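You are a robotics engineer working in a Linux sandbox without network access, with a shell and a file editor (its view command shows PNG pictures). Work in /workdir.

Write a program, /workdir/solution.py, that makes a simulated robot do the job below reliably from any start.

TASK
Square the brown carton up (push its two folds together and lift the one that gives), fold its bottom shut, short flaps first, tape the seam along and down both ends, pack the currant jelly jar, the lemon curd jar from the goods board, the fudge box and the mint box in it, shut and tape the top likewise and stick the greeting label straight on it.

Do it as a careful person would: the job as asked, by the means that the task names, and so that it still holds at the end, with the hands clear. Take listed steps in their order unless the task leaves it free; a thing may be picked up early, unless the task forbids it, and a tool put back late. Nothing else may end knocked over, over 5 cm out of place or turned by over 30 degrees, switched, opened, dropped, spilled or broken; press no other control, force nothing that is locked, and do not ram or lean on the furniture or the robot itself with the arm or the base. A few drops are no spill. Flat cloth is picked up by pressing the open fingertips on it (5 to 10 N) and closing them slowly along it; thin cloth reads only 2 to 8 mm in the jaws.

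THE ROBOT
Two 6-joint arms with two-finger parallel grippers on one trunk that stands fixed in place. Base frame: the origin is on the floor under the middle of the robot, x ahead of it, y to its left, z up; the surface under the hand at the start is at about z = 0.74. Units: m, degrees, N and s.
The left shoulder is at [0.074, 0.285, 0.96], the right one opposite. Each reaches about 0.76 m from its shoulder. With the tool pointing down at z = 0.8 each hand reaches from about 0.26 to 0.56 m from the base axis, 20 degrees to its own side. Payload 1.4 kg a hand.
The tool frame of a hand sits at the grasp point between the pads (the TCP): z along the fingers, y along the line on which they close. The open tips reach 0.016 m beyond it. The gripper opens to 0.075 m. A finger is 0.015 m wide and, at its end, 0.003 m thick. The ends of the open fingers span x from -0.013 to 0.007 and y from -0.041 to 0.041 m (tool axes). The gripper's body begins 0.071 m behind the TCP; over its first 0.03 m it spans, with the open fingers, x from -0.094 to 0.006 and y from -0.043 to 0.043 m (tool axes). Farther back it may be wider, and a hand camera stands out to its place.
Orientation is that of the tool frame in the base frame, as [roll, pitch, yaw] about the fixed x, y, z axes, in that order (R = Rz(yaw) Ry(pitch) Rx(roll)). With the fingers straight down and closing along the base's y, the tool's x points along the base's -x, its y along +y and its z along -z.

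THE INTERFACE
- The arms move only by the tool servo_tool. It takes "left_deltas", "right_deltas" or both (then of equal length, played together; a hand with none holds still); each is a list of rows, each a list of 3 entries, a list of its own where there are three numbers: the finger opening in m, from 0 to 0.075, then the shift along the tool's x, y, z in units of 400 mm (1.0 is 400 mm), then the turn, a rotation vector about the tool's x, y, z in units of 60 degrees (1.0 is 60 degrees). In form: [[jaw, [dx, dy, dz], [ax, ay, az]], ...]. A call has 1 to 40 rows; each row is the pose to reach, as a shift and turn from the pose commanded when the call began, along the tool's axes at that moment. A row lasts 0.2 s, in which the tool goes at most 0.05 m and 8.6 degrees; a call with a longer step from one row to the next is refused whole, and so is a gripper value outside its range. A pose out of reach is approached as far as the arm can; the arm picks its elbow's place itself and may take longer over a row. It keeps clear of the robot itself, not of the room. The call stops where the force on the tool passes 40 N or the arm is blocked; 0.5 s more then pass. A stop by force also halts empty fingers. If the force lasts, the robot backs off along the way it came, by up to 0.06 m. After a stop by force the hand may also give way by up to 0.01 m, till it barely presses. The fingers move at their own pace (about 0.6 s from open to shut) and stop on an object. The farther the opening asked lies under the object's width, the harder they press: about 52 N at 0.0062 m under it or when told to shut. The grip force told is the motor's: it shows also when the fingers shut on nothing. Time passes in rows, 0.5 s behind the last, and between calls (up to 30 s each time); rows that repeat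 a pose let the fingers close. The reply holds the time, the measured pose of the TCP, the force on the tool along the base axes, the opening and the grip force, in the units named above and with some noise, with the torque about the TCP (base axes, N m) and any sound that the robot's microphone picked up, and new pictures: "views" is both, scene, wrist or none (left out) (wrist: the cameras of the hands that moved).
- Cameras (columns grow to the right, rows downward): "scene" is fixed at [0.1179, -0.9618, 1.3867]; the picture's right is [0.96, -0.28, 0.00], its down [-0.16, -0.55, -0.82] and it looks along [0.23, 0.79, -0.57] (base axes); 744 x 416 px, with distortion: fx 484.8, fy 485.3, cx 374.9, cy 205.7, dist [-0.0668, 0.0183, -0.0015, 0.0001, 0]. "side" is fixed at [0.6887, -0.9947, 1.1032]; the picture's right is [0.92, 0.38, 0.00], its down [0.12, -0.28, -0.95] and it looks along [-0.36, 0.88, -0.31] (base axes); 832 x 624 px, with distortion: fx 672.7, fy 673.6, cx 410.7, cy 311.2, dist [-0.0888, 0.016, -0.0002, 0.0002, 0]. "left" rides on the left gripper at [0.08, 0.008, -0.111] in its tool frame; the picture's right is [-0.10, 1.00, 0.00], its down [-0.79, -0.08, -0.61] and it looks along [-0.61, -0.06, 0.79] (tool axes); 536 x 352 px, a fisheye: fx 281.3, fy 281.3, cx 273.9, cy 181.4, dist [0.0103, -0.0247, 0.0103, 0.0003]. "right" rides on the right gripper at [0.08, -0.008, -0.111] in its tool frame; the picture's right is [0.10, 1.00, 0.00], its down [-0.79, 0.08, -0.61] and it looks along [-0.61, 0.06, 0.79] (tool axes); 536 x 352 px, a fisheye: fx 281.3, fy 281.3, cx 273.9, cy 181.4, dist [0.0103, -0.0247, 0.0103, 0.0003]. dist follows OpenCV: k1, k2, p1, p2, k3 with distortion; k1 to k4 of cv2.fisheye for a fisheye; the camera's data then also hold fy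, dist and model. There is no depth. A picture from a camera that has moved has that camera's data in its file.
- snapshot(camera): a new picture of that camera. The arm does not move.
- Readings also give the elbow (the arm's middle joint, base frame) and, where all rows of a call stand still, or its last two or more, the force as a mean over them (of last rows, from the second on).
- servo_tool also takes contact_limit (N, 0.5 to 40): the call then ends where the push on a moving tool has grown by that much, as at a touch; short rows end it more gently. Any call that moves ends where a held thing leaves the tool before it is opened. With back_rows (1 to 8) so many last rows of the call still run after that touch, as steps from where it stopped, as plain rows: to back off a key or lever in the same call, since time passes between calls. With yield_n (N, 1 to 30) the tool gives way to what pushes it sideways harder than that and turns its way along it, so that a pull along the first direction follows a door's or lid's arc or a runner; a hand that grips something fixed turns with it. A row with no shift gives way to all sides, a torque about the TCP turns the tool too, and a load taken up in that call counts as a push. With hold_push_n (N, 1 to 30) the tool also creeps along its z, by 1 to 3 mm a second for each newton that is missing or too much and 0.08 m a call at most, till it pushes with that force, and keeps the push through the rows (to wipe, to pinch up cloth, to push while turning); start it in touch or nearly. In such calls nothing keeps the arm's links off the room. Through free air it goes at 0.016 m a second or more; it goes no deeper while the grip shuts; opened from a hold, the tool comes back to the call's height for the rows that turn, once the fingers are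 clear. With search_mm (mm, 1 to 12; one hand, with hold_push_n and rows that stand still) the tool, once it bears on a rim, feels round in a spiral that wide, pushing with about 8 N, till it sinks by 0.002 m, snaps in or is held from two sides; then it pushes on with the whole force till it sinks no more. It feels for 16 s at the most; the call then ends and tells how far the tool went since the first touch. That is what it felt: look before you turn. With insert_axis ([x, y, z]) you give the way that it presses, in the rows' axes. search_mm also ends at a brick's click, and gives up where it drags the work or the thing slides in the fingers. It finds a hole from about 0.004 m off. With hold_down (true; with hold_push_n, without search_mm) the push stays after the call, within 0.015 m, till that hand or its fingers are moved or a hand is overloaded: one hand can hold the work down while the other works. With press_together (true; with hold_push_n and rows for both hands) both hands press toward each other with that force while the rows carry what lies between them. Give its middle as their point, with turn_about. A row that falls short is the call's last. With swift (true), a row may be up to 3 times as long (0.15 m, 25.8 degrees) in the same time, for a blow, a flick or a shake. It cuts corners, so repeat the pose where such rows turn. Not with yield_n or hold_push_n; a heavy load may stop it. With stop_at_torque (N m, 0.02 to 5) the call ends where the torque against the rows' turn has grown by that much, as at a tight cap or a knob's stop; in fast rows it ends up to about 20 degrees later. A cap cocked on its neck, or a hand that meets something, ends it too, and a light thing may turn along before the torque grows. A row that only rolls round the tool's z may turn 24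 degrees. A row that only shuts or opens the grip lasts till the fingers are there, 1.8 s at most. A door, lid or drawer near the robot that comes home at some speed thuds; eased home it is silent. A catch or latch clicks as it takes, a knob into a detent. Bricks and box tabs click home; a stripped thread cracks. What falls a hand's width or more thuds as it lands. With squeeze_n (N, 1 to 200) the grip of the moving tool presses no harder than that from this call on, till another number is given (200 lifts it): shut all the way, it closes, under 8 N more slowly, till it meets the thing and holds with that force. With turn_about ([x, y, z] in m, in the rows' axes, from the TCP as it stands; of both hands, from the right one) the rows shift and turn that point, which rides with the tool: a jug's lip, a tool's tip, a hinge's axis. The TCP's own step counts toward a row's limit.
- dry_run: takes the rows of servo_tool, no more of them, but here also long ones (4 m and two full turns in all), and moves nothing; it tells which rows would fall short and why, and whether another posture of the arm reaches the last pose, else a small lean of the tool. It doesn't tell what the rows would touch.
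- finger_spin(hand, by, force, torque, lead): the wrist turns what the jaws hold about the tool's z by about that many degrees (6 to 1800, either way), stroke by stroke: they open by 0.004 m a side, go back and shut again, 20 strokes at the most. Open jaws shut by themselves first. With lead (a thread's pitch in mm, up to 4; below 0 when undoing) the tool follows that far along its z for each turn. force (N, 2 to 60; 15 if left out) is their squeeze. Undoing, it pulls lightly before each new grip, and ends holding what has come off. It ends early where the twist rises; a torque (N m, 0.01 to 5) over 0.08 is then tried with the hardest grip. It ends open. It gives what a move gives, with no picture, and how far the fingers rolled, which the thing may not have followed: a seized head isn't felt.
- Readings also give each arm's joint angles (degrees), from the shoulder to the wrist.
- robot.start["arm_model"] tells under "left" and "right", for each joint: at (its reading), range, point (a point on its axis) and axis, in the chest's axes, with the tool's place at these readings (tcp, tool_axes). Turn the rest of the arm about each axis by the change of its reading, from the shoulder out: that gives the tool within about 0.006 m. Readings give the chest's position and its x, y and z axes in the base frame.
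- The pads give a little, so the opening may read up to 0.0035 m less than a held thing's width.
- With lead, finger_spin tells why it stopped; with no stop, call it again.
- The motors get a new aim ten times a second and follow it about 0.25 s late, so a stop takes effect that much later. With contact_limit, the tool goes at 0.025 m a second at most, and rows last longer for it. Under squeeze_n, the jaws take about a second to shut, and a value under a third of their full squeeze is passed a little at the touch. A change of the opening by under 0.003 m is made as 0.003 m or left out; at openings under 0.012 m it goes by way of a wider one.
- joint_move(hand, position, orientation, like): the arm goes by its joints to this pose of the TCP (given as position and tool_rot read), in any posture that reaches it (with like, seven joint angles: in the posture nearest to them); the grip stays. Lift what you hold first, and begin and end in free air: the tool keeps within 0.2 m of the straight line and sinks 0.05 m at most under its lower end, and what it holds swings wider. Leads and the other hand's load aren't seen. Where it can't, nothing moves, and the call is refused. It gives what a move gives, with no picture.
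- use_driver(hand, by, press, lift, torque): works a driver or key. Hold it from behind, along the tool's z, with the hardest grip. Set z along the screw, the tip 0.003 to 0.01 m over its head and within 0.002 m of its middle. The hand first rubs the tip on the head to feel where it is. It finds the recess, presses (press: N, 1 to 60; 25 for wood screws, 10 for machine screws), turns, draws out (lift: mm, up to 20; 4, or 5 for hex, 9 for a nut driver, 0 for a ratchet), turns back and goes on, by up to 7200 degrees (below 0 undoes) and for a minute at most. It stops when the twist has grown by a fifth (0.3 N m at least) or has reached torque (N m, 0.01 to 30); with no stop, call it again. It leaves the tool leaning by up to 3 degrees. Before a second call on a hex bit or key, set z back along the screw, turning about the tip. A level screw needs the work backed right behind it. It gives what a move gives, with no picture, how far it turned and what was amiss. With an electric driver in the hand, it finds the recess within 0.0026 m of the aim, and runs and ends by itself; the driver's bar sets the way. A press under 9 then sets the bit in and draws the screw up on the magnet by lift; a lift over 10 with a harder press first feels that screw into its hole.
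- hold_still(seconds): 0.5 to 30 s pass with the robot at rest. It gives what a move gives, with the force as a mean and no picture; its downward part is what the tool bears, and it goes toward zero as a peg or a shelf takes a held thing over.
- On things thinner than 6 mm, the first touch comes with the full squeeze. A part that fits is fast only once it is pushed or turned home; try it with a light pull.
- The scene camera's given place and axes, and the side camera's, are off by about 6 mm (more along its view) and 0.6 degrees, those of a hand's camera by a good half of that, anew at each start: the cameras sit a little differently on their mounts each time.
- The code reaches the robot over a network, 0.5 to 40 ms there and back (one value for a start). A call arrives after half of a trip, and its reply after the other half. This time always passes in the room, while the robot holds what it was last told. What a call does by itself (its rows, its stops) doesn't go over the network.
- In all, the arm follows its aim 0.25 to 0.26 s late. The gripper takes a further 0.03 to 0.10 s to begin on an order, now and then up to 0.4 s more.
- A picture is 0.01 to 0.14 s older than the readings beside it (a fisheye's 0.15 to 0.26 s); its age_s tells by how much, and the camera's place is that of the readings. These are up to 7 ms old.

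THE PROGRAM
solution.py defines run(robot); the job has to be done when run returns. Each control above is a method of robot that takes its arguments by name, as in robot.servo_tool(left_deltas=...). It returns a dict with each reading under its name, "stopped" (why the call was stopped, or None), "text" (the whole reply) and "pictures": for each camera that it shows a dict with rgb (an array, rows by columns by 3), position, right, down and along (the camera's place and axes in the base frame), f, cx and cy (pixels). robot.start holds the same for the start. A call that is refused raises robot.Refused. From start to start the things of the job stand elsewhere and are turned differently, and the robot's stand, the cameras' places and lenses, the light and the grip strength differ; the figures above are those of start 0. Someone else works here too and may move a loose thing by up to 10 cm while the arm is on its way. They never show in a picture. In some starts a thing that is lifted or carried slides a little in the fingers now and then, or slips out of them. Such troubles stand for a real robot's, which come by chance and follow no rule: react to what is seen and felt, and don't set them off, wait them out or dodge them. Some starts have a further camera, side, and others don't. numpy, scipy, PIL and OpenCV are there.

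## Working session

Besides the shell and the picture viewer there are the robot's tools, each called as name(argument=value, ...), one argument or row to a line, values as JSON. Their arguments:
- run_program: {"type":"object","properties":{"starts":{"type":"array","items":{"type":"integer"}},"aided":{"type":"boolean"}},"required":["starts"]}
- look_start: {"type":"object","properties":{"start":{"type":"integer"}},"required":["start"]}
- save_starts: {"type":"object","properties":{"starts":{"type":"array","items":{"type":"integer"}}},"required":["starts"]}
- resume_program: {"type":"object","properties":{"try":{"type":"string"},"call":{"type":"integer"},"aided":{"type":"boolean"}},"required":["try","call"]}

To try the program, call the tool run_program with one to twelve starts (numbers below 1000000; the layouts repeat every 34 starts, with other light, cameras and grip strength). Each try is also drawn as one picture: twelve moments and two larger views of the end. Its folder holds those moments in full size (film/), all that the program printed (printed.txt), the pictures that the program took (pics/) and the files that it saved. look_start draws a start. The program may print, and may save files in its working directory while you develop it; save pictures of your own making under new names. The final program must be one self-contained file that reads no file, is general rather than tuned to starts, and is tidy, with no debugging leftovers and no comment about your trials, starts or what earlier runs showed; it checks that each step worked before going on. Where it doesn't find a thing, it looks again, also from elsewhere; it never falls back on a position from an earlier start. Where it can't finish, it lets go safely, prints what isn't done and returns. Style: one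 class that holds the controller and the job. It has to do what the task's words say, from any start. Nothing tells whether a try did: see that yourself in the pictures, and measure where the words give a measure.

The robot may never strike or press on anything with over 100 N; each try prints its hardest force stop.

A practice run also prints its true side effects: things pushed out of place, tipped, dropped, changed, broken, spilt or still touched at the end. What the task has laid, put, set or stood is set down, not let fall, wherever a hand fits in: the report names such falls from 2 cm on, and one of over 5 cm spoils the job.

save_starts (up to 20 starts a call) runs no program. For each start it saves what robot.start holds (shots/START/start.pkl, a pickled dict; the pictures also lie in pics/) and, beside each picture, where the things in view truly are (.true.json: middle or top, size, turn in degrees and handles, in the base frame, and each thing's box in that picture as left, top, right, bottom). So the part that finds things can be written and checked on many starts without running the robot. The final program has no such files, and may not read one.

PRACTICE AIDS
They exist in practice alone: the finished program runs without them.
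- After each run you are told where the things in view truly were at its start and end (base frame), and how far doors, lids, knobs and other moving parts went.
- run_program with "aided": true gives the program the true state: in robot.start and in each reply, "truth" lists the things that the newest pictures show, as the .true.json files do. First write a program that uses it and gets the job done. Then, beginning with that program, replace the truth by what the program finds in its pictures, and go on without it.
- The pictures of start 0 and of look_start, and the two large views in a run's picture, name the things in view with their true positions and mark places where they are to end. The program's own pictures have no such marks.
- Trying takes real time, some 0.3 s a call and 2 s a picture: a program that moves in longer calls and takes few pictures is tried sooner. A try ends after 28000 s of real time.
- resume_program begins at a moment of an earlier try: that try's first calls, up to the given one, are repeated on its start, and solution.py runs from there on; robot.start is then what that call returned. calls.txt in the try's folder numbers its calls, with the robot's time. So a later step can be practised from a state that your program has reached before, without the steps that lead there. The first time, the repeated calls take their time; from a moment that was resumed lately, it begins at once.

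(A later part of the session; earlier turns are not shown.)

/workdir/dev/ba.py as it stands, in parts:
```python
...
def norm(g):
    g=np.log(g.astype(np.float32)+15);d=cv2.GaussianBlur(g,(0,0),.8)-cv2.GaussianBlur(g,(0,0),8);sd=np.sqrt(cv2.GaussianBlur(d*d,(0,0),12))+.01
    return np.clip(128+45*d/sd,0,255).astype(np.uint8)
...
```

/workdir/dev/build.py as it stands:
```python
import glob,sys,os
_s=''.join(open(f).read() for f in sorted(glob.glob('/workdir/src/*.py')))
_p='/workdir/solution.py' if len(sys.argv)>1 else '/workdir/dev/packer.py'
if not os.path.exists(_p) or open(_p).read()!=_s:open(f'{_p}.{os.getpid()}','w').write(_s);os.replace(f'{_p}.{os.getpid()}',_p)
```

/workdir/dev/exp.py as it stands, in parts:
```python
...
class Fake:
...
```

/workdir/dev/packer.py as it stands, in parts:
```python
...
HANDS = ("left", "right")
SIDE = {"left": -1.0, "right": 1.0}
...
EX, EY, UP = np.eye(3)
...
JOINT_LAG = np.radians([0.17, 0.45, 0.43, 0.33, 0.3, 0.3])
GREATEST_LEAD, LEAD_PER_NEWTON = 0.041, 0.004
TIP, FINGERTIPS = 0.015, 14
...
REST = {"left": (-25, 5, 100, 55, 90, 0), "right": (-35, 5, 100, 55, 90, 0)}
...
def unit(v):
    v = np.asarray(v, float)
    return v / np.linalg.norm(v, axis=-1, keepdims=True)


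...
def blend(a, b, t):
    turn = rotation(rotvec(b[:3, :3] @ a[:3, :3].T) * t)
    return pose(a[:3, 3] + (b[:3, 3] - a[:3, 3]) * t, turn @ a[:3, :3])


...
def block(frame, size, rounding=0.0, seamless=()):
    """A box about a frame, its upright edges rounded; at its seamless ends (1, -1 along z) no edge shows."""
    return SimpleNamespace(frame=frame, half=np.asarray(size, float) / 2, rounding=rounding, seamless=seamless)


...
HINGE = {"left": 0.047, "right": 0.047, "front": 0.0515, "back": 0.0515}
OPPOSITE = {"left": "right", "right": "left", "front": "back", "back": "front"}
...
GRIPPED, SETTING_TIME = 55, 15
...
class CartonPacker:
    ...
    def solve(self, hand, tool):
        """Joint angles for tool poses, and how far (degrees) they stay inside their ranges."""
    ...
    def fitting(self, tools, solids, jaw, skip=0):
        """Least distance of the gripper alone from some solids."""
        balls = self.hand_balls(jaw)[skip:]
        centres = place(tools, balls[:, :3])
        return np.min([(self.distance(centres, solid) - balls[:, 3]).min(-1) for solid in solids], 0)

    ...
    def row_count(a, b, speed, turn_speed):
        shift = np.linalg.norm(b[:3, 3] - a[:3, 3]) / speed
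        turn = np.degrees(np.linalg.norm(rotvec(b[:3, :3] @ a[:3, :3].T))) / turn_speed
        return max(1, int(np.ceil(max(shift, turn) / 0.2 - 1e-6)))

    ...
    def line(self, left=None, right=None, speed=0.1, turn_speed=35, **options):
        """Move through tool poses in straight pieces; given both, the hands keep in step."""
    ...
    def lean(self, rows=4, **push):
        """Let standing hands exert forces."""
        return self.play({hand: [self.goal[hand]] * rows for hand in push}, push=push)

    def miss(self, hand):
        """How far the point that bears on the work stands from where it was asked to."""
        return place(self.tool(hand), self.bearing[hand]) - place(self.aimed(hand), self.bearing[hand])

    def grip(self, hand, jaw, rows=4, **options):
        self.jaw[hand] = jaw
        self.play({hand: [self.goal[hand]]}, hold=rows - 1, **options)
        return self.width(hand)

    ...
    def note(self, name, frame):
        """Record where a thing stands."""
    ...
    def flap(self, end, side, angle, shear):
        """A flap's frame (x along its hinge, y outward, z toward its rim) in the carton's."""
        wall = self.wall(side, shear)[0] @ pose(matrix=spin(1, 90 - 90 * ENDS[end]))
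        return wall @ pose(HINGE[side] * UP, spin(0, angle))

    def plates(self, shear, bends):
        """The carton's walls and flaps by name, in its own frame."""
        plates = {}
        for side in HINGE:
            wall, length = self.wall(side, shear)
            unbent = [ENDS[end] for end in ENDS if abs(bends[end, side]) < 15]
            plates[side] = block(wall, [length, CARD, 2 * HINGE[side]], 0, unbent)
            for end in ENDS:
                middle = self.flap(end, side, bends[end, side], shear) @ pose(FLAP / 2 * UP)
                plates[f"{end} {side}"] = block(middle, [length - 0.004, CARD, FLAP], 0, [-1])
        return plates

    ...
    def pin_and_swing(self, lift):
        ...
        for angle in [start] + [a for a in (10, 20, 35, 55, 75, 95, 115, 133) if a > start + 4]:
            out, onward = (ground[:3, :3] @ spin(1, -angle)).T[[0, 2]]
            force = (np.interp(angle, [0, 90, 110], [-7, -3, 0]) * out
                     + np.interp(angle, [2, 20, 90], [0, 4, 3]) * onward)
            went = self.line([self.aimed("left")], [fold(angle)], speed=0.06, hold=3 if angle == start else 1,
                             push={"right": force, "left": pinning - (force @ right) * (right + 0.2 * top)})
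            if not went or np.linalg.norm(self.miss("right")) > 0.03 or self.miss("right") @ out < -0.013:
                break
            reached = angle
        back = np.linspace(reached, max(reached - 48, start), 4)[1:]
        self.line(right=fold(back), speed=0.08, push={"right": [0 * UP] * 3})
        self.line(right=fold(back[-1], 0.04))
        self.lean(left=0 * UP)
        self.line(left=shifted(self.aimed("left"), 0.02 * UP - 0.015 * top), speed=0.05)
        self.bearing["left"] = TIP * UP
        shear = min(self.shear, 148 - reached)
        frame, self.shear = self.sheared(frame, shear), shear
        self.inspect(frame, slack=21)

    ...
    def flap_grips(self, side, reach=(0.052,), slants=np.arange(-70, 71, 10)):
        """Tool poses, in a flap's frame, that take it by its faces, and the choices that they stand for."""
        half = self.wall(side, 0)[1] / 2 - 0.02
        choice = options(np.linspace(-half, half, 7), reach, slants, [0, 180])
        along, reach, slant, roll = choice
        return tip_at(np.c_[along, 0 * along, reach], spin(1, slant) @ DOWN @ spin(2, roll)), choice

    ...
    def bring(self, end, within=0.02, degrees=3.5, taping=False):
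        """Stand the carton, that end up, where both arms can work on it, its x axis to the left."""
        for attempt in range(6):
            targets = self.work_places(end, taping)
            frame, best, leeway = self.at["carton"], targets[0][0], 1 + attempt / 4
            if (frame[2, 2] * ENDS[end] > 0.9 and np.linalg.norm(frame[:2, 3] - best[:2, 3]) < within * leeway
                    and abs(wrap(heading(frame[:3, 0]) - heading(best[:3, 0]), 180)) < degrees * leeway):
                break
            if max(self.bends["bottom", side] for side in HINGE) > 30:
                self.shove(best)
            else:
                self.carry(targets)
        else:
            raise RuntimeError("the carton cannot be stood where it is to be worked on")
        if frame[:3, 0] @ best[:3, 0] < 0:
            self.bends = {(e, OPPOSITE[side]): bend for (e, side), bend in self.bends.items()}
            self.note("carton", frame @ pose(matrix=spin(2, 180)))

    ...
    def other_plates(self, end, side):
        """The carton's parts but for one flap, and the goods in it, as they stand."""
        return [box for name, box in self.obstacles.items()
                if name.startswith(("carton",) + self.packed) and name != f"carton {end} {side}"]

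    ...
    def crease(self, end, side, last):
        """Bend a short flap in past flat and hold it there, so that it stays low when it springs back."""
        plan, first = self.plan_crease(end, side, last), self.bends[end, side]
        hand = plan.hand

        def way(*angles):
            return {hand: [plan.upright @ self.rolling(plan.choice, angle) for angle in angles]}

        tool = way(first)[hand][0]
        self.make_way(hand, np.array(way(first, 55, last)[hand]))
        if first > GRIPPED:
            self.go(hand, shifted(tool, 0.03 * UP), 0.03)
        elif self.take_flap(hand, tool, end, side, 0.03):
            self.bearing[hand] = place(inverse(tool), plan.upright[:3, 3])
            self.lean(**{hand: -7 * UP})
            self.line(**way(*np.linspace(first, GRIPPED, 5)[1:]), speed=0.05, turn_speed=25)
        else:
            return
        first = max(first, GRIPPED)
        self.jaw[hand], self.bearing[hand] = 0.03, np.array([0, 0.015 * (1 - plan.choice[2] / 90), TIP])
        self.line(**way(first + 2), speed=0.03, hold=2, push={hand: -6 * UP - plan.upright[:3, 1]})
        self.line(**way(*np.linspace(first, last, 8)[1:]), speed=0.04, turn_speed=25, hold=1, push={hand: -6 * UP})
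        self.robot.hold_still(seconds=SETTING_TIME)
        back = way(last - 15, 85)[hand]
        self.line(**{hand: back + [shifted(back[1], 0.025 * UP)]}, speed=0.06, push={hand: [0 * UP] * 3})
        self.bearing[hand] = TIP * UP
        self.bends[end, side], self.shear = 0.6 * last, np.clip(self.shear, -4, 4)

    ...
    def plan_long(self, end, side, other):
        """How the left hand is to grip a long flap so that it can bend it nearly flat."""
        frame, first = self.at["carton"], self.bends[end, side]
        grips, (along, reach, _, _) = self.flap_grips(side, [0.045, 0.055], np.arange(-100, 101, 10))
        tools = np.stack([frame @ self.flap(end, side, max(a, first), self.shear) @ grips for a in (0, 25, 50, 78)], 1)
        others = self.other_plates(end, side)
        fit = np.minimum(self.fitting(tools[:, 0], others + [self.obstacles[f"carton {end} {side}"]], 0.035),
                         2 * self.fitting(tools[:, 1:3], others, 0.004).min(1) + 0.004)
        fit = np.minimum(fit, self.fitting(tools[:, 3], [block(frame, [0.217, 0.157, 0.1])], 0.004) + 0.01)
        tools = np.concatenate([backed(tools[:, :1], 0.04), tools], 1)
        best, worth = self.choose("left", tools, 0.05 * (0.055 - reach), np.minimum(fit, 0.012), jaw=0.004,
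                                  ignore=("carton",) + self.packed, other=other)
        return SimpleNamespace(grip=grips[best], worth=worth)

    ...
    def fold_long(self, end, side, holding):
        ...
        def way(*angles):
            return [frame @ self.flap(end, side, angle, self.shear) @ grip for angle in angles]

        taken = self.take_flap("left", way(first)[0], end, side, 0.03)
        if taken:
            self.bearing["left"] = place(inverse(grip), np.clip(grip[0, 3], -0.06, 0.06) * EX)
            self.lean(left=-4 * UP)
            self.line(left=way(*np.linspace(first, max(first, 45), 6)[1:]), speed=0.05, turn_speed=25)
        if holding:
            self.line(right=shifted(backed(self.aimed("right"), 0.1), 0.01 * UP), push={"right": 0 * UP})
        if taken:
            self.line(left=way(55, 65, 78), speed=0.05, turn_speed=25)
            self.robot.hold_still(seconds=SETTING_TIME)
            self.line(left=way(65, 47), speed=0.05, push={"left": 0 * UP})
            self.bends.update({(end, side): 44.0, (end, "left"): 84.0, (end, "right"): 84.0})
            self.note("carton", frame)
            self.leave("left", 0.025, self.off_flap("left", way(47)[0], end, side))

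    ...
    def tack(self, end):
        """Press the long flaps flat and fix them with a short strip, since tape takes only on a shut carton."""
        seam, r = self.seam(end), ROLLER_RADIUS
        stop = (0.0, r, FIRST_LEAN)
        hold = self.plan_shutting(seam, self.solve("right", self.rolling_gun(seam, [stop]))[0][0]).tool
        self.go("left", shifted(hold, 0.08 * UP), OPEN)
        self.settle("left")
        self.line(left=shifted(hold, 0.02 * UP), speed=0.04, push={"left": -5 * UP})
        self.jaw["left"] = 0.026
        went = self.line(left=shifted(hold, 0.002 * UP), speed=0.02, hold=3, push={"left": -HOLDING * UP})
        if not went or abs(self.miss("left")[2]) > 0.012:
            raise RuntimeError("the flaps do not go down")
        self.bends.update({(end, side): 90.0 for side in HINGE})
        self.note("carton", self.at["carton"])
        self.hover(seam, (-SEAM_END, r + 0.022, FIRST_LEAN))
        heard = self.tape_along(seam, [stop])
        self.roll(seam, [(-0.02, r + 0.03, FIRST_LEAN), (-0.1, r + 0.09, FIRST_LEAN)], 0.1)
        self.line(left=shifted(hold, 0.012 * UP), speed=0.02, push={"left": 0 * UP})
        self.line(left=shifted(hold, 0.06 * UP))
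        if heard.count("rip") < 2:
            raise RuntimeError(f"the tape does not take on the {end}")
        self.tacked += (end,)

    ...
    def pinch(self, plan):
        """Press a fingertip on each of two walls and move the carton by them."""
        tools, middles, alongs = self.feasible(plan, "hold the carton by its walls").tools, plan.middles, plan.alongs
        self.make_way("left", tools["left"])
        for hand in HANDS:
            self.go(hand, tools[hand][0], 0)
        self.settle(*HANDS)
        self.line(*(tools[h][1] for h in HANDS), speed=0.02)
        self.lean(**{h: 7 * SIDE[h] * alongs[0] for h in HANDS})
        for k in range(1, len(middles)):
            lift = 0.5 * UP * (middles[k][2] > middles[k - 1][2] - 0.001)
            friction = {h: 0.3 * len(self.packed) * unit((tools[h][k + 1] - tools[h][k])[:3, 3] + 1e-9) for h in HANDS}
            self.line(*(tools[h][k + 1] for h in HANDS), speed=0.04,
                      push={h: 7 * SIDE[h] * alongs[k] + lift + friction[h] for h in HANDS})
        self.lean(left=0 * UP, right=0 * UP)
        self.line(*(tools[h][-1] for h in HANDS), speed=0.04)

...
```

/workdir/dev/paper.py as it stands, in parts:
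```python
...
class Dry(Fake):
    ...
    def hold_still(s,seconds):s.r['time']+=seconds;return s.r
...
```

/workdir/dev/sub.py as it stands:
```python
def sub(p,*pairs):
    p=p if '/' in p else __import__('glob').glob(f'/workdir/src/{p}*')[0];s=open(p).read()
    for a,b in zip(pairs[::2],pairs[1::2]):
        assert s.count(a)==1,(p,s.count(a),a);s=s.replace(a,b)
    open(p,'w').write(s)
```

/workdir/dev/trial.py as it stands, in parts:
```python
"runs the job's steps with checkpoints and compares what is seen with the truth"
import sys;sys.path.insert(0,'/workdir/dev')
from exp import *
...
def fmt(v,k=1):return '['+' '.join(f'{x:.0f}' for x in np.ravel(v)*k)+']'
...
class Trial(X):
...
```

```bash
cd /workdir; rm -rf tmp/src_091; cp -r src tmp/src_091; python3 - <<'E'
import sys;sys.path.insert(0,'/workdir/dev')
from sub import sub
sub('00_','GREATEST_LEAD, LEAD_PER_NEWTON = 0.041, 0.004','GREATEST_LEAD, LEAD_PER_NEWTON = 0.038, 0.004')
sub('76_','abs(self.miss("left")[2]) > 0.012:','abs(self.miss("left")[2]) > 0.02:')
sub('78_','''        for k in range(1, len(middles)):
            lift = 0.5 * UP * (middles[k][2] > middles[k - 1][2] - 0.001)
            friction = {h: 0.3 * len(self.packed) * unit((tools[h][k + 1] - tools[h][k])[:3, 3] + 1e-9) for h in HANDS}
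            self.line(*(tools[h][k + 1] for h in HANDS), speed=0.04,
                      push={h: 7 * SIDE[h] * alongs[k] + lift + friction[h] for h in HANDS})
        self.lean(left=0 * UP, right=0 * UP)
''','''        ways, push = {h: [] for h in HANDS}, {h: [] for h in HANDS}
        for k, h in itertools.product(range(1, len(middles)), HANDS):
            count = max(self.row_count(*way[k:k + 2], 0.04, 35) for way in tools.values())
            lift = 0.5 * UP * (middles[k][2] > middles[k - 1][2] - 0.001)
            friction = 0.3 * len(self.packed) * unit((tools[h][k + 1] - tools[h][k])[:3, 3] + 1e-9)
            for t in np.minimum(np.arange(1, count + 3) / count, 1):
                ways[h].append(blend(*tools[h][k:k + 2], t))
                push[h].append(7 * SIDE[h] * unit(alongs[k - 1] * (1 - t) + alongs[k] * t) + lift + friction)
        self.line(*(ways[h] + ways[h][-1:] * 4 for h in HANDS),
                  push={h: push[h] + list(np.linspace(push[h][-1], 0, 5)[1:]) for h in HANDS})
''')
sub('72_','''        for side in HINGE:
            grips, (along, _, slant, _) = self.flap_grips(side, [0.05])''','''        for side in (side for side in HINGE if self.bends["bottom", side] < 30):
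            grips, (along, _, slant, _) = self.flap_grips(side, [0.05])''',
'for side in HINGE) > 30:','for side in HINGE) > GRIPPED:')
sub('74_','''        self.line(**way(*np.linspace(first, last, 8)[1:]), speed=0.04, turn_speed=25, hold=1, push={hand: -6 * UP})
        self.robot.hold_still(seconds=SETTING_TIME)
        back = way(last - 15, 85)[hand]
''','''        for angle in np.linspace(first, last, 6)[1:]:
            push = -6 * UP - (last - angle) / (last - first) * plan.upright[:3, 1]
            if not self.line(**way(angle), speed=0.04, turn_speed=25, push={hand: push}) or self.miss(hand)[2] > 0.012:
                break
        self.robot.hold_still(seconds=SETTING_TIME)
        back = way(angle - 15, min(angle - 15, 85))[hand]
''','0.6 * last, np.clip(self.shear, -4, 4)','0.6 * angle, np.clip(self.shear, -4, 4)',
'''self.flap_grips(side, [0.045, 0.055], np.arange(-100, 101, 10))
        tools = np.stack([frame @ self.flap(end, side, max(a, first), self.shear) @ grips for a in (0, 25, 50, 78)], 1)
        others = self.other_plates(end, side)
        fit = np.minimum(self.fitting(tools[:, 0], others + [self.obstacles[f"carton {end} {side}"]], 0.035),
                         2 * self.fitting(tools[:, 1:3], others, 0.004).min(1) + 0.004)
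        fit = np.minimum(fit, self.fitting(tools[:, 3], [block(frame, [0.217, 0.157, 0.1])], 0.004) + 0.01)
''','''self.flap_grips(side, [0.04, 0.047, 0.055], np.arange(-100, 101, 5))
        flaps = [frame @ self.flap(end, side, max(angle, first), self.shear) for angle in (0, 25, 50, 64, 78)]
        tools, others = np.array(flaps) @ grips[:, None], self.other_plates(end, side)
        own, opposite = (self.obstacles[f"carton {end} {long}"] for long in (side, OPPOSITE[side]))
        fit = np.min([self.fitting(tools[:, 0], others + [own], 0.035),
                      2 * self.fitting(tools[:, 1:3], others, 0.004).min(1) + 0.004,
                      2 * self.fitting(tools, [opposite], 0.004).min(1) - 0.008,
                      self.fitting(tools[:, -1], [block(frame, [0.217, 0.157, 0.1])], 0.004) + 0.01], 0)
''',
'''            self.line(left=way(55, 65, 78), speed=0.05, turn_speed=25)
            self.robot.hold_still(seconds=SETTING_TIME)
            self.line(left=way(65, 47), speed=0.05, push={"left": 0 * UP})
''','''            if all(self.line(left=way(angle), speed=0.05, turn_speed=25) and np.linalg.norm(self.miss("left")) < 0.014
                   for angle in (56, 67, 78)):
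                self.robot.hold_still(seconds=SETTING_TIME)
            self.line(left=way(56, 47), speed=0.05, push={"left": 0 * UP})
''')
sub('70_','''            reached = angle
''','''            reached = angle
        if reached > 90:
            self.robot.hold_still(seconds=SETTING_TIME)
''')
E
python3 dev/build.py; awk 'length>120{print FILENAME":"FNR}' src/*.py
cat > dev/t_long.py <<'E'
import sys;sys.path.insert(0,'/workdir/dev')
from trial import *
from exp import Fake
import os
os.chdir('/workdir/tmp')
for run in ('091_start75','091_start80','091_start71','091_start79','087_start74','086_start52','084_start43'):
  for ck,end,far,near in ((run+'/s9','top','back','front'),(run+'/s3','bottom','front','back')):
    b=Trial(Fake(3),ck)
    b.shear=2;b.greatest_lead=.038
    b.bends.update({(end,'left'):84,(end,'right'):84,(end,far):42,(end,near):0});b.note('carton',b.at['carton'])
    b.goal['right']=np.radians(REST['right'])
    t=time.process_time();p=b.plan_long(end,near,True);F=b.at['carton'];t=time.process_time()-t
    T=np.array([F@b.flap(end,near,a,2)@p.grip for a in (0,25,40,45,50,55,65,78)])
    print(ck,'grip',fmt(p.grip[:3,3]+.015*p.grip[:3,2],1e3),np.round(p.grip[:3,2],2),f'worth {p.worth:.3f} t {t:.1f}','far',fmt(b.fitting(T,[b.obstacles[f'carton {end} {far}']],0.004).min(),1e3),'box',fmt(b.fitting(T[-1],[block(F,[.217,.157,.1])],0.004),1e3),'margin',fmt(b.solve('left',T)[1].min()))
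E
python3 dev/t_long.py
```

```text
091_start75/s9 grip [85 0 47] [-0.97  0.   -0.26] worth 0.005 t 0.8 far [11] box [4] margin [4]
091_start75/s3 grip [85 0 55] [-0.94  0.   -0.34] worth 0.012 t 0.5 far [14] box [6] margin [15]
091_start80/s9 grip [85 0 47] [-0.97  0.   -0.26] worth 0.008 t 0.8 far [11] box [4] margin [7]
091_start80/s3 grip [85 0 55] [-0.97  0.   -0.26] worth 0.012 t 0.5 far [19] box [6] margin [14]
091_start71/s9 grip [85 0 47] [-0.97  0.   -0.26] worth 0.012 t 0.6 far [11] box [4] margin [12]
091_start71/s3 grip [85 0 55] [-0.94  0.   -0.34] worth 0.012 t 0.4 far [14] box [6] margin [23]
091_start79/s9 grip [85 0 47] [-0.97  0.   -0.26] worth 0.012 t 0.6 far [11] box [4] margin [10]
091_start79/s3 grip [85 0 55] [-0.98  0.   -0.17] worth 0.012 t 0.4 far [24] box [6] margin [15]
087_start74/s9 grip [85 0 47] [-0.97  0.   -0.26] worth 0.007 t 0.6 far [11] box [4] margin [6]
087_start74/s3 grip [85 0 55] [-0.94  0.   -0.34] worth 0.012 t 0.4 far [14] box [6] margin [14]
086_start52/s9 grip [85 0 47] [-0.97  0.   -0.26] worth 0.005 t 0.6 far [11] box [4] margin [4]
086_start52/s3 grip [85 0 55] [-0.94  0.   -0.34] worth 0.012 t 0.4 far [14] box [6] margin [11]
084_start43/s9 grip [85 0 47] [-0.97  0.   -0.26] worth 0.006 t 0.7 far [11] box [4] margin [5]
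084_start43/s3 grip [85 0 55] [-0.94  0.   -0.34] worth 0.012 t 0.5 far [14] box [6] margin [26]
```

```bash
cd /workdir; python3 - <<'E'
import sys;sys.path.insert(0,'/workdir/dev')
from sub import sub
sub('74_','back = way(angle - 15, min(angle - 15, 85))[hand]','back = way(*np.clip(angle - 15, first + 2, [last, 85]))[hand]')
E
python3 dev/build.py; cat >> dev/t_long.py <<'E'
    print(fmt(np.degrees(b.solve('left',T[[0,3,-1]])[0]-b.offset['left'])))
E
python3 dev/t_long.py | head -8; cd dev; (timeout 500 python3 onpaper.py 13 2>&1 | tail -30); cat ../solution.py
```

```text
091_start75/s9 grip [85 0 47] [-0.97  0.   -0.26] worth 0.005 t 0.9 far [11] box [4] margin [4]
[65 31 120 -46 105 6 51 37 126 -63 81 46 46 54 122 -84 72 79]
091_start75/s3 grip [85 0 55] [-0.94  0.   -0.34] worth 0.012 t 0.5 far [14] box [6] margin [15]
[62 13 118 -20 109 9 45 15 130 -41 78 45 38 33 135 -73 66 78]
091_start80/s9 grip [85 0 47] [-0.97  0.   -0.26] worth 0.008 t 0.6 far [11] box [4] margin [7]
[65 32 118 -47 98 0 51 39 121 -61 75 41 46 55 118 -81 65 74]
091_start80/s3 grip [85 0 55] [-0.97  0.   -0.26] worth 0.012 t 0.4 far [19] box [6] margin [14]
[71 19 114 -29 108 3 56 21 126 -48 83 42 50 36 129 -74 73 75]
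13 [ 0.44 -0.19] | drag squa6 (route 8s rest:684) | carrL9 (route 3s take_flap:1582) carrR10 | creaR9 creaR6 hold8 long12 long12 | gunR12 gunR12 shut11 stea12 stea12 | P9@135>119 P10@119>119 P10@119>119 P7@119>131 | packR8 slot4 | packL8 packR8 slot4 | packR8 slot5 | packR8 slot4 | creaR12 creaR0 hold8 long5 long6 | gunR12 gunR12 shut11 stea12 stea11 | labeL6 | gunR12 | | 1155s/64s
import sys;sys.path.insert(0,'/workdir/dev')
from trial import *
def run(robot): trial(robot)
```

run_program(
  starts=[81,82,83,84],
  aided=true,
)

```text
start 81: the program ran to its end; ended at 1603 s after 725 calls; force stops 0; side effects: none; picture: runs/092_start81/film.png
truly, at the start (base frame, m): brown carton middle [0.395, -0.176, 0.742], turned -68.0 degrees; currant jelly jar middle [0.284, 0.157, 0.784], turned -16.0 degrees; brown carton inside top [0.354, -0.193, 0.818], turned -68.0 degrees; lemon curd jar middle [0.371, 0.132, 0.784], turned -16.0 degrees; fudge box middle [0.258, 0.065, 0.769], turned -16.0 degrees; mint box middle [0.345, 0.041, 0.769], turned -16.0 degrees; greeting label middle [0.552, 0.072, 0.815], turned -111.0 degrees; brown carton left bottom flap middle [0.305, -0.18, 0.748], turned to 0.0 degrees (shut 90.0, open 0.0); brown carton front bottom flap middle [0.313, -0.209, 0.742], turned to 0.0 degrees (shut 90.0, open 0.0); brown carton left wall middle [0.384, -0.148, 0.748], turned to 2.0 degrees (shut 90.0, open 0.0); brown carton left top flap middle [0.463, -0.116, 0.748], turned to 0.0 degrees (shut 90.0, open 0.0); brown carton back bottom flap middle [0.369, -0.348, 0.751], turned to 0.0 degrees (shut 90.0, open 0.0); brown carton back wall middle [0.451, -0.315, 0.751], turned to 178.0 degrees (shut 90.0, open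 0.0); brown carton front top flap middle [0.477, -0.143, 0.742], turned to 0.0 degrees (shut 90.0, open 0.0); brown carton right bottom flap middle [0.383, -0.375, 0.744], turned to -0.0 degrees (shut 90.0, open 0.0); brown carton right wall middle [0.462, -0.343, 0.744], turned to 2.0 degrees (shut 90.0, open 0.0)
truly, at the end (base frame, m): brown carton middle [0.391, -0.251, 0.792], turned 132.0 degrees; currant jelly jar middle [0.491, -0.257, 0.783], turned 155.0 degrees; brown carton inside top [0.448, -0.2, 0.748], turned 132.0 degrees; lemon curd jar middle [0.422, -0.227, 0.781], turned -46.0 degrees; fudge box middle [0.438, -0.121, 0.768], turned -138.0 degrees; mint box middle [0.384, -0.168, 0.768], turned -137.0 degrees; greeting label middle [0.429, -0.22, 0.845], turned -138.0 degrees; red tape gun middle [0.475, -0.608, 0.769], turned -3.0 degrees; brown carton front top flap middle [0.42, -0.226, 0.843], turned to 90.1 degrees (shut 90.0, open 0.0); brown carton left top flap middle [0.494, -0.251, 0.839], turned to 89.8 degrees (shut 90.0, open 0.0); brown carton left wall middle [0.519, -0.28, 0.792], turned to 89.7 degrees (shut 90.0, open 0.0); brown carton front bottom flap middle [0.42, -0.226, 0.742], turned to 90.0 degrees (shut 90.0, open 0.0); brown carton left bottom flap middle [0.494, -0.251, 0.745], turned to 89.7 degrees (shut 90.0, open 0.0); brown carton back top flap middle [0.477, -0.174, 0.843], turned to 90.0 degrees (shut 90.0, open 0.0); brown carton right top flap middle [0.403, -0.148, 0.839], turned to 89.8 degrees (shut 90.0, open 0.0); goods board middle [0.315, 0.099, 0.744], turned -16.0 degrees
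truly, parts that move: brown carton left bottom flap turns from 90 (shut) to 0 (open) degrees: 0 at the start, -4.9 to 132 on the way, 89.7 at the end; brown carton front bottom flap turns from 90 (shut) to 0 (open) degrees: 0 at the start, -0.8 to 90.3 on the way, 90 at the end; brown carton left wall turns from 90 (shut) to 0 (open) degrees: 2 at the start, 2 to 135 on the way, 89.7 at the end; brown carton left top flap turns from 90 (shut) to 0 (open) degrees: 0 at the start, 0 to 106.6 on the way, 89.8 at the end; brown carton back bottom flap turns from 90 (shut) to 0 (open) degrees: 0 at the start, -1.6 to 90.3 on the way, 90 at the end; brown carton back wall turns from 90 (shut) to 0 (open) degrees: 178 at the start, 45 to 178 on the way, 90.3 at the end; brown carton front top flap turns from 90 (shut) to 0 (open) degrees: 0 at the start, -0.3 to 90.3 on the way, 90.1 at the end; brown carton right bottom flap turns from 90 (shut) to 0 (open) degrees: -0 at the start, -1.5 to 133.9 on the way, 89.7 at the end
[29] 36s flat [417 -243 746] -68 err [-6 2 -0] [-0 -0 0] shear 88/88 fit 0.00 
[41] 92s drag(2) [417 -245 746] -112 err [-7 1 -0] [-0 0 0] shear 88/88 fit 0.46 
[71] 155s pin_and_swing(2) [447 -185 818] -112 err [-5 0 -0] [-0 0 1] shear 8/8 fit 0.56 
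[85] 197s carry(2) [442 -155 867] 128 err [-6 0 1] [0 -0 -0] shear 0/0 fit 0.68 
[176] 434s shove(2) [431 -167 867] 136 err [-4 1 1] [0 0 1] shear 2/1 fit 0.51 bl84/87 br84/87 bf45/40 bb41/44
[252] 575s TROUBLE taping its bottom RuntimeError('the carton gives way under the roller') ['<lambda>:2388', 'tape:2086', 'lay_tape:2057', 'tape_wall:2008', '<genexpr>:2008', 'stamp:1986', 'bear:1979']
[269] 615s recover(2) [441 -178 867] 137 err [-4 -1 1] [-0 -0 0] shear 2/0 fit 0.64 bl90/90 br90/90 bf90/90 bb90/90
[337] 750s tape(2) [440 -178 867] 138 err [-3 -0 1] [0 -0 0] shear 2/0 fit 0.46 bl90/90 br90/90 bf90/90 bb90/90
[348] 774s shove(2) [436 -181 867] 130 err [-6 1 1] [0 -0 0] shear 2/0 fit 0.51 bl90/90 br90/90 bf90/90 bb90/90
[360] 811s turn_over(2) [464 -159 818] 130 err [-5 0 -0] [0 -0 0] shear 2/0 fit 0.55 
[372] 851s turn_over(2) [486 -141 793] 130 err [-6 -0 0] [-0 0 0] shear 2/0 fit 0.49 
[383] 878s shove(2) [444 -196 793] 130 err [-5 0 -0] [-0 0 0] shear 2/0 fit 0.47 
[405] 934s found currant jelly jar [484 -257] err [-6 -2] 0
[440] 1007s found lemon curd jar [417 -223] err [-8 3] 0
[455] 1040s lower_in(1) [443 -198 793] 129 err [-6 -1 0] [-0 0 -1] shear 2/0 fit 0.41 
[467] 1062s found fudge box [437 -118] err [-5 0] 0
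[492] 1118s found mint box [380 -162] err [-6 1] 0
[661] 1497s tape(2) [443 -200 793] 132 err [-5 -0 1] [-0 -0 0] shear 0/0 fit 0.57 tl90/90 tr90/90 tf90/90 tb90/90
[723] 1599s found tape gun [509 -599] err [0 4] 1

start 82: the program ran to its end; ended at 1627 s after 751 calls; force stops 0; side effects: none; picture: runs/092_start82/film.png
truly, at the start (base frame, m): brown carton middle [0.467, -0.196, 0.742], turned -95.0 degrees; currant jelly jar middle [0.323, 0.029, 0.784], turned 86.0 degrees; brown carton inside top [0.423, -0.193, 0.818], turned -95.0 degrees; lemon curd jar middle [0.33, 0.119, 0.784], turned 86.0 degrees; fudge box middle [0.418, 0.023, 0.769], turned 86.0 degrees; mint box middle [0.424, 0.113, 0.769], turned 86.0 degrees; greeting label middle [0.576, 0.062, 0.815], turned -97.0 degrees; brown carton left bottom flap middle [0.385, -0.159, 0.748], turned to 0.0 degrees (shut 90.0, open 0.0); brown carton front bottom flap middle [0.379, -0.189, 0.742], turned to 0.0 degrees (shut 90.0, open 0.0); brown carton left wall middle [0.47, -0.166, 0.748], turned to 2.0 degrees (shut 90.0, open 0.0); brown carton back bottom flap middle [0.366, -0.338, 0.751], turned to 0.0 degrees (shut 90.0, open 0.0); goods board middle [0.373, 0.071, 0.744], turned 86.0 degrees; brown carton right bottom flap middle [0.368, -0.369, 0.744], turned to -0.0 degrees (shut 90.0, open 0.0); brown carton left top flap middle [0.554, -0.173, 0.748], turned to 0.0 degrees (shut 90.0, open 0.0); brown carton back wall middle [0.455, -0.346, 0.751], turned to 178.0 degrees (shut 90.0, open 0.0); brown carton front top flap middle [0.556, -0.204, 0.742], turned to 0.0 degrees (shut 90.0, open 0.0)
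truly, at the end (base frame, m): brown carton middle [0.39, -0.247, 0.792], turned 129.0 degrees; currant jelly jar middle [0.488, -0.256, 0.783], turned 113.0 degrees; brown carton inside top [0.449, -0.199, 0.748], turned 129.0 degrees; lemon curd jar middle [0.424, -0.227, 0.781], turned -23.0 degrees; fudge box middle [0.428, -0.109, 0.782], turned -140.0 degrees; mint box middle [0.373, -0.172, 0.768], turned 39.0 degrees; greeting label middle [0.424, -0.217, 0.846], turned -142.0 degrees; red tape gun middle [0.504, -0.563, 0.769], turned -7.0 degrees; brown carton front top flap middle [0.419, -0.223, 0.843], turned to 90.1 degrees (shut 90.0, open 0.0); brown carton left top flap middle [0.492, -0.252, 0.839], turned to 89.8 degrees (shut 90.0, open 0.0); brown carton left wall middle [0.516, -0.281, 0.792], turned to 89.2 degrees (shut 90.0, open 0.0); brown carton front bottom flap middle [0.419, -0.223, 0.742], turned to 90.0 degrees (shut 90.0, open 0.0); brown carton left bottom flap middle [0.492, -0.252, 0.745], turned to 89.7 degrees (shut 90.0, open 0.0); brown carton back top flap middle [0.478, -0.173, 0.843], turned to 89.9 degrees (shut 90.0, open 0.0); brown carton right top flap middle [0.406, -0.145, 0.839], turned to 89.8 degrees (shut 90.0, open 0.0); brown carton right wall middle [0.382, -0.115, 0.792], turned to 89.2 degrees (shut 90.0, open 0.0)
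truly, parts that move: brown carton left bottom flap turns from 90 (shut) to 0 (open) degrees: 0 at the start, -5.3 to 133.7 on the way, 89.7 at the end; brown carton front bottom flap turns from 90 (shut) to 0 (open) degrees: 0 at the start, -0.6 to 90.3 on the way, 90 at the end; brown carton left wall turns from 90 (shut) to 0 (open) degrees: 2 at the start, 2 to 135 on the way, 89.2 at the end; brown carton back bottom flap turns from 90 (shut) to 0 (open) degrees: 0 at the start, -1.3 to 90.3 on the way, 90 at the end; brown carton right bottom flap turns from 90 (shut) to 0 (open) degrees: -0 at the start, -1.6 to 134 on the way, 89.7 at the end; brown carton left top flap turns from 90 (shut) to 0 (open) degrees: 0 at the start, 0 to 106.3 on the way, 89.8 at the end; brown carton back wall turns from 90 (shut) to 0 (open) degrees: 178 at the start, 45 to 178 on the way, 90.8 at the end; brown carton front top flap turns from 90 (shut) to 0 (open) degrees: 0 at the start, 0 to 90.3 on the way, 90.1 at the end
[29] 36s flat [465 -272 746] -95 err [4 -2 -0] [-0 0 0] shear 88/88 fit 0.00 
[59] 129s pin_and_swing(2) [476 -207 818] -95 err [4 -1 0] [0 0 0] shear 6/7 fit 0.69 
[73] 166s carry(2) [471 -181 867] 127 err [6 0 1] [0 -0 0] shear 1/-0 fit 0.73 
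[87] 192s carry(2) [450 -195 867] 132 err [4 1 1] [0 -0 -1] shear 1/2 fit 0.75 
[189] 441s gauge n413 hub [1 1 -8] turn 5.0 roller [1 1 -17] truth centre[-2 -2 -1] handle[-129 -27 26]
[249] 543s gauge n413 hub [1 -1 2] turn -1.0 roller [1 -1 3] truth centre[-4 -2 -1] handle[-131 -26 28]
[259] 569s tape(2) [459 -195 867] 133 err [4 0 1] [0 -0 0] shear 0/1 fit 0.60 bl90/90 br90/90 bf90/90 bb90/90
[270] 600s shove(2) [453 -195 867] 117 err [4 -2 1] [0 -0 -0] shear 0/1 fit 0.48 bl90/90 br90/90 bf90/90 bb90/90
[282] 637s turn_over(2) [484 -179 818] 117 err [3 0 -0] [0 -0 -1] shear 0/1 fit 0.61 
[294] 664s turn_over(2) [507 -165 793] 114 err [4 1 0] [-0 0 -0] shear 0/1 fit 0.53 
[306] 700s shove(2) [448 -197 793] 130 err [5 -0 0] [-0 0 0] shear 0/1 fit 0.59 
[325] 746s found currant jelly jar [488 -254] err [4 -0] 0
[350] 798s found lemon curd jar [420 -226] err [0 1] 0
[366] 829s TROUBLE packing the fudge box RuntimeError('the fudge box has slipped out of the right hand') ['<lambda>:2390', 'pack:2299', 'lower_in:2260', 'go:650', 'sweep:639', 'play:81', 'play:530', 'send:557', 'lose:574']
[376] 844s recover(2) [449 -197 793] 130 err [5 -1 0] [-0 0 -1] shear 0/1 fit 0.72 
[381] 854s found fudge box [437 -7] err [4 0] 0
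[393] 885s shove(2) [434 -225 793] 125 err [4 -1 0] [-0 0 -0] shear 0/1 fit 0.63 
[416] 939s shove(2) [446 -201 793] 131 err [2 -2 0] [-0 0 1] shear 0/1 fit 0.51 
[440] 993s found fudge box [424 -116] err [5 0] -1
[476] 1063s found mint box [370 -175] err [3 -1] 0
[552] 1232s TROUBLE folding its top RuntimeError('a top flap does not stay down') ['<lambda>:2391', 'fold:1800']
[562] 1253s recover(2) [452 -197 793] 129 err [4 -0 1] [0 0 -1] shear 2/1 fit 0.77 tl64/63 tr68/68
[686] 1520s tape(2) [453 -200 793] 128 err [4 -1 1] [-0 -0 -1] shear 2/1 fit 0.45 tl90/90 tr90/90 tf90/90 tb90/90
[749] 1623s found tape gun [546 -559] err [8 1] 1

start 83: the program ran to its end; ended at 1813 s after 833 calls; force stops 0; side effects: none; picture: runs/092_start83/film.png
truly, at the start (base frame, m): brown carton middle [0.434, -0.244, 0.742], turned -83.0 degrees; currant jelly jar middle [0.42, 0.093, 0.784], turned -80.0 degrees; brown carton inside top [0.389, -0.25, 0.818], turned -83.0 degrees; lemon curd jar middle [0.435, 0.004, 0.784], turned -80.0 degrees; fudge box middle [0.326, 0.077, 0.769], turned -80.0 degrees; mint box middle [0.341, -0.011, 0.769], turned -80.0 degrees; greeting label middle [0.589, -0.018, 0.815], turned -90.0 degrees; brown carton left bottom flap middle [0.346, -0.225, 0.748], turned to 0.0 degrees (shut 90.0, open 0.0); brown carton front bottom flap middle [0.346, -0.256, 0.742], turned to 0.0 degrees (shut 90.0, open 0.0); brown carton left wall middle [0.43, -0.215, 0.748], turned to 2.0 degrees (shut 90.0, open 0.0); brown carton back bottom flap middle [0.364, -0.404, 0.751], turned to 0.0 degrees (shut 90.0, open 0.0); brown carton back wall middle [0.453, -0.393, 0.751], turned to 178.0 degrees (shut 90.0, open 0.0);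 brown carton right bottom flap middle [0.372, -0.434, 0.744], turned to -0.0 degrees (shut 90.0, open 0.0); brown carton left top flap middle [0.514, -0.204, 0.748], turned to 0.0 degrees (shut 90.0, open 0.0); brown carton right wall middle [0.456, -0.423, 0.744], turned to 2.0 degrees (shut 90.0, open 0.0); brown carton front top flap middle [0.522, -0.233, 0.742], turned to 0.0 degrees (shut 90.0, open 0.0)
truly, at the end (base frame, m): brown carton middle [0.369, -0.285, 0.792], turned 125.0 degrees; currant jelly jar middle [0.465, -0.302, 0.783], turned -26.0 degrees; brown carton inside top [0.431, -0.241, 0.748], turned 125.0 degrees; lemon curd jar middle [0.398, -0.267, 0.781], turned -162.0 degrees; fudge box middle [0.426, -0.162, 0.768], turned -145.0 degrees; mint box middle [0.375, -0.207, 0.768], turned -144.0 degrees; greeting label middle [0.407, -0.261, 0.845], turned -145.0 degrees; brown carton front top flap middle [0.4, -0.263, 0.843], turned to 90.0 degrees (shut 90.0, open 0.0); brown carton left top flap middle [0.471, -0.296, 0.839], turned to 89.7 degrees (shut 90.0, open 0.0); red tape gun middle [0.441, -0.617, 0.769], turned -22.0 degrees; brown carton left wall middle [0.493, -0.327, 0.792], turned to 89.7 degrees (shut 90.0, open 0.0); brown carton back top flap middle [0.463, -0.218, 0.843], turned to 89.9 degrees (shut 90.0, open 0.0); brown carton left bottom flap middle [0.471, -0.296, 0.745], turned to 89.7 degrees (shut 90.0, open 0.0); brown carton front bottom flap middle [0.4, -0.263, 0.742], turned to 90.0 degrees (shut 90.0, open 0.0); brown carton right top flap middle [0.392, -0.184, 0.839], turned to 89.7 degrees (shut 90.0, open 0.0); brown carton back wall middle [0.494, -0.196, 0.792], turned to 90.3 degrees (shut 90.0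, open 0.0)
truly, parts that move: brown carton left bottom flap turns from 90 (shut) to 0 (open) degrees: 0 at the start, -4.8 to 132.5 on the way, 89.7 at the end; brown carton front bottom flap turns from 90 (shut) to 0 (open) degrees: 0 at the start, -0.2 to 90.3 on the way, 90 at the end; brown carton left wall turns from 90 (shut) to 0 (open) degrees: 2 at the start, 2 to 134.8 on the way, 89.7 at the end; brown carton back bottom flap turns from 90 (shut) to 0 (open) degrees: 0 at the start, -1.3 to 90.2 on the way, 90 at the end; brown carton back wall turns from 90 (shut) to 0 (open) degrees: 178 at the start, 45.2 to 178 on the way, 90.3 at the end; brown carton right bottom flap turns from 90 (shut) to 0 (open) degrees: -0 at the start, -1.6 to 133.4 on the way, 89.7 at the end; brown carton left top flap turns from 90 (shut) to 0 (open) degrees: 0 at the start, 0 to 106.1 on the way, 89.7 at the end; brown carton right wall turns from 90 (shut) to 0 (open) degrees: 2 at the start, 2 to 134.8 on the way, 89.7 at the end
g(2) [459 -298 746] -110 err [2 3 -0] [-0 -0 -0] shear 88/88 fit 0.52 
[83] 153s pin_and_swing(2) [468 -288 746] -113 err [3 5 -0] [-0 0 -0] shear 88/88 fit 0.44 
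[94] 176s drag(2) [447 -311 746] -112 err [2 3 -0] [-0 0 -0] shear 88/88 fit 0.55 
[116] 208s pin_and_swing(2) [443 -316 746] -114 err [2 4 -0] [-0 0 -0] shear 88/88 fit 0.43 
[147] 272s pin_and_swing(2) [472 -258 818] -114 err [2 4 -0] [0 -0 0] shear 8/7 fit 0.51 
[163] 317s carry(2) [430 -225 867] 122 err [2 4 1] [0 -0 0] shear 0/1 fit 0.70 
[252] 552s shove(2) [410 -237 867] 130 err [1 4 1] [-0 -0 2] shear 2/1 fit 0.47 bl84/87 br84/87 bf46/39 bb41/44
[278] 608s gauge n359 hub [-0 1 -2] turn 1.0 roller [-0 1 -3] truth centre[-6 4 3] handle[-133 -21 31]
[325] 692s TROUBLE taping its bottom RuntimeError('the carton gives way under the roller') ['<lambda>:2388', 'tape:2086', 'lay_tape:2057', 'tape_wall:2008', '<genexpr>:2008', 'stamp:1986', 'bear:1979']
[342] 732s recover(2) [413 -239 867] 128 err [4 2 1] [0 -0 -1] shear 2/0 fit 0.49 bl90/90 br90/90 bf90/90 bb90/90
[401] 850s gauge n368 hub [-0 -1 -2] turn 1.0 roller [-0 -1 -3] truth centre[-4 2 2] handle[-130 -22 30]
[412] 880s tape(2) [413 -238 867] 128 err [4 3 1] [0 -0 -0] shear 2/0 fit 0.50 bl90/90 br90/90 bf90/90 bb90/90
[424] 913s shove(2) [435 -237 867] 112 err [2 3 1] [0 -0 1] shear 2/0 fit 0.49 bl90/90 br90/90 bf90/90 bb90/90
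[435] 948s turn_over(2) [464 -223 818] 112 err [2 5 -0] [0 -0 -0] shear 2/0 fit 0.56 
[447] 982s turn_over(2) [486 -211 793] 111 err [1 5 -0] [-0 0 0] shear 2/0 fit 0.54 
[459] 1019s shove(2) [437 -236 793] 124 err [2 3 -0] [-0 0 0] shear 2/0 fit 0.61 
[490] 1089s found currant jelly jar [468 -298] err [2 4] 0
[516] 1145s found lemon curd jar [401 -264] err [-1 4] 0
[544] 1204s found fudge box [433 -156] err [1 5] 1
[568] 1254s found mint box [380 -201] err [1 3] 0
[661] 1497s gauge n376 hub [-0 1 -2] turn 1.0 roller [-0 1 -3] truth centre[-3 4 3] handle[-130 -21 30]
[666] 1504s TROUBLE taping its top RuntimeError('the carton gives way under the roller') ['<lambda>:2392', 'tape:2085', 'tack:2029', 'tape_along:1994', 'stamp:1986', 'bear:1979']
[683] 1541s recover(2) [434 -237 793] 126 err [2 3 0] [-0 0 0] shear 0/0 fit 0.74 tl90/87 tr90/87 tf52/51 tb53/51
[697] 1577s gauge n384 hub [-0 1 -2] turn 1.0 roller [-0 1 -3] truth centre[-4 2 1] handle[-130 -23 30]
[769] 1705s tape(2) [434 -237 793] 125 err [2 3 1] [-0 -0 0] shear 0/0 fit 0.46 tl90/90 tr90/90 tf90/90 tb90/90
[831] 1810s found tape gun [480 -618] err [6 5] 1

start 84: the program ran to its end; ended at 1573 s after 725 calls; force stops 0; side effects: none; picture: runs/092_start84/film.png
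truly, at the start (base frame, m): brown carton middle [0.386, -0.028, 0.742], turned -87.0 degrees; currant jelly jar middle [0.285, 0.287, 0.784], turned -18.0 degrees; brown carton inside top [0.342, -0.03, 0.818], turned -87.0 degrees; lemon curd jar middle [0.37, 0.259, 0.784], turned -18.0 degrees; fudge box middle [0.255, 0.197, 0.769], turned -18.0 degrees; mint box middle [0.34, 0.169, 0.769], turned -18.0 degrees; greeting label middle [0.561, 0.192, 0.815], turned -84.0 degrees; brown carton left bottom flap middle [0.3, -0.002, 0.748], turned to 0.0 degrees (shut 90.0, open 0.0); brown carton front bottom flap middle [0.298, -0.032, 0.742], turned to 0.0 degrees (shut 90.0, open 0.0); brown carton left wall middle [0.385, 0.003, 0.748], turned to 2.0 degrees (shut 90.0, open 0.0); goods board middle [0.312, 0.229, 0.744], turned -18.0 degrees; brown carton back bottom flap middle [0.305, -0.182, 0.751], turned to 0.0 degrees (shut 90.0, open 0.0); brown carton left top flap middle [0.47, 0.007, 0.748], turned to 0.0 degrees (shut 90.0, open 0.0); brown carton back wall middle [0.394, -0.177, 0.751], turned to 178.0 degrees (shut 90.0, open 0.0); brown carton front top flap middle [0.475, -0.023, 0.742], turned to 0.0 degrees (shut 90.0, open 0.0); brown carton right bottom flap middle [0.311, -0.212, 0.744], turned to -0.0 degrees (shut 90.0, open 0.0)
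truly, at the end (base frame, m): brown carton middle [0.392, -0.248, 0.792], turned 131.0 degrees; currant jelly jar middle [0.49, -0.256, 0.783], turned -95.0 degrees; brown carton inside top [0.45, -0.198, 0.748], turned 131.0 degrees; lemon curd jar middle [0.421, -0.227, 0.781], turned -95.0 degrees; fudge box middle [0.432, -0.12, 0.768], turned -140.0 degrees; mint box middle [0.38, -0.166, 0.768], turned 39.0 degrees; greeting label middle [0.425, -0.217, 0.845], turned -139.0 degrees; red tape gun middle [0.412, -0.446, 0.769], turned -17.0 degrees; brown carton front top flap middle [0.421, -0.223, 0.843], turned to 90.1 degrees (shut 90.0, open 0.0); brown carton left top flap middle [0.494, -0.25, 0.839], turned to 89.8 degrees (shut 90.0, open 0.0); goods board middle [0.312, 0.229, 0.744], turned -18.0 degrees; brown carton left wall middle [0.519, -0.278, 0.792], turned to 89.1 degrees (shut 90.0, open 0.0); brown carton front bottom flap middle [0.421, -0.223, 0.742], turned to 90.0 degrees (shut 90.0, open 0.0); brown carton left bottom flap middle [0.494, -0.25, 0.745], turned to 89.7 degrees (shut 90.0, open 0.0); brown carton back top flap middle [0.478, -0.171, 0.843], turned to 90.0 degrees (shut 90.0, open 0.0); brown carton right top flap middle [0.405, -0.145, 0.839], turned to 89.8 degrees (shut 90.0, open 0.0)
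truly, parts that move: brown carton left bottom flap turns from 90 (shut) to 0 (open) degrees: 0 at the start, -5.2 to 129.5 on the way, 89.7 at the end; brown carton front bottom flap turns from 90 (shut) to 0 (open) degrees: 0 at the start, -0.7 to 90.3 on the way, 90 at the end; brown carton left wall turns from 90 (shut) to 0 (open) degrees: 2 at the start, 2 to 134.5 on the way, 89.1 at the end; brown carton back bottom flap turns from 90 (shut) to 0 (open) degrees: 0 at the start, -1.5 to 90.3 on the way, 90 at the end; brown carton left top flap turns from 90 (shut) to 0 (open) degrees: 0 at the start, 0 to 106.5 on the way, 89.8 at the end; brown carton back wall turns from 90 (shut) to 0 (open) degrees: 178 at the start, 45.5 to 178 on the way, 90.9 at the end; brown carton front top flap turns from 90 (shut) to 0 (open) degrees: 0 at the start, 0 to 90.3 on the way, 90.1 at the end; brown carton right bottom flap turns from 90 (shut) to 0 (open) degrees: -0 at the start, -1.5 to 134 on the way, 89.7 at the end
[29] 36s flat [386 -101 746] -87 err [-4 1 -0] [-0 -0 0] shear 88/88 fit 0.00 
[40] 85s drag(2) [406 -117 746] -110 err [-2 1 -0] [-0 0 -0] shear 88/88 fit 0.52 
[70] 147s pin_and_swing(2) [434 -61 818] -110 err [-4 -0 -0] [-0 0 1] shear 8/9 fit 0.62 
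[83] 183s carry(2) [445 -135 867] 132 err [-2 2 1] [0 -0 1] shear 2/1 fit 0.72 
[172] 413s shove(2) [430 -148 867] 139 err [-2 1 1] [0 0 0] shear 2/2 fit 0.65 bl84/88 br84/88 bf44/40 bb42/44
[262] 580s gauge n277 hub [-0 -1 -2] turn 1.0 roller [-0 -1 -3] truth centre[-5 2 -2] handle[-132 -21 26]
[272] 603s tape(2) [432 -149 867] 139 err [-2 1 1] [0 -0 1] shear 2/1 fit 0.57 bl90/90 br90/90 bf90/90 bb90/90
[284] 633s shove(2) [442 -183 867] 120 err [-2 1 1] [0 -0 1] shear 2/1 fit 0.72 bl90/90 br90/90 bf90/90 bb90/90
[294] 660s turn_over(2) [473 -165 818] 120 err [-3 1 -0] [0 0 0] shear 2/1 fit 0.75 
[306] 694s turn_over(2) [497 -152 793] 118 err [-2 1 0] [-0 0 -0] shear 2/1 fit 0.68 
[317] 720s shove(2) [447 -196 793] 130 err [-2 1 0] [-0 0 0] shear 2/1 fit 0.63 
[335] 759s confirm currant jelly jar 1 fit 0.12 NO err[62 61] 0
[338] 762s confirm currant jelly jar 1 fit 0.16 NO err[62 61] 0
[340] 764s confirm currant jelly jar 2 fit 0.10 NO err[62 61] 0
[342] 769s confirm currant jelly jar 3 fit 0.10 NO err[62 61] 0
[342] 769s found currant jelly jar [202 10] err [-4 1] 0
[360] 810s found currant jelly jar [482 -253] err [-4 1] 0
[394] 888s found lemon curd jar [416 -229] err [-7 0] 0
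[434] 968s found fudge box [431 -118] err [-2 2] 0
[473] 1048s found mint box [378 -165] err [-3 1] 0
[632] 1406s gauge n282 hub [7 -1 0] turn -0.0 roller [7 -1 0] truth centre[-3 1 -3] handle[-130 -21 26]
[642] 1429s tape(2) [446 -196 793] 131 err [-4 2 1] [-0 -0 0] shear 2/1 fit 0.56 tl90/90 tr90/90 tf90/90 tb90/90
[694] 1515s TROUBLE putting the tape gun back RuntimeError('the tape gun has slipped out of the right hand') ['return_gun:2095', 'move_gun:1910', 'take_gun:1854', 'lift:1893', 'line:620', 'play:81', 'play:530', 'send:557', 'lose:574']
[704] 1530s recover(2) [446 -195 793] 131 err [-4 2 1] [-0 -0 0] shear 2/1 fit 0.59 tl90/90 tr90/90 tf90/90 tb90/90
[709] 1544s found tape gun [317 -496] err [1 4] 1
[723] 1570s found tape gun [448 -447] err [2 2] 1
```

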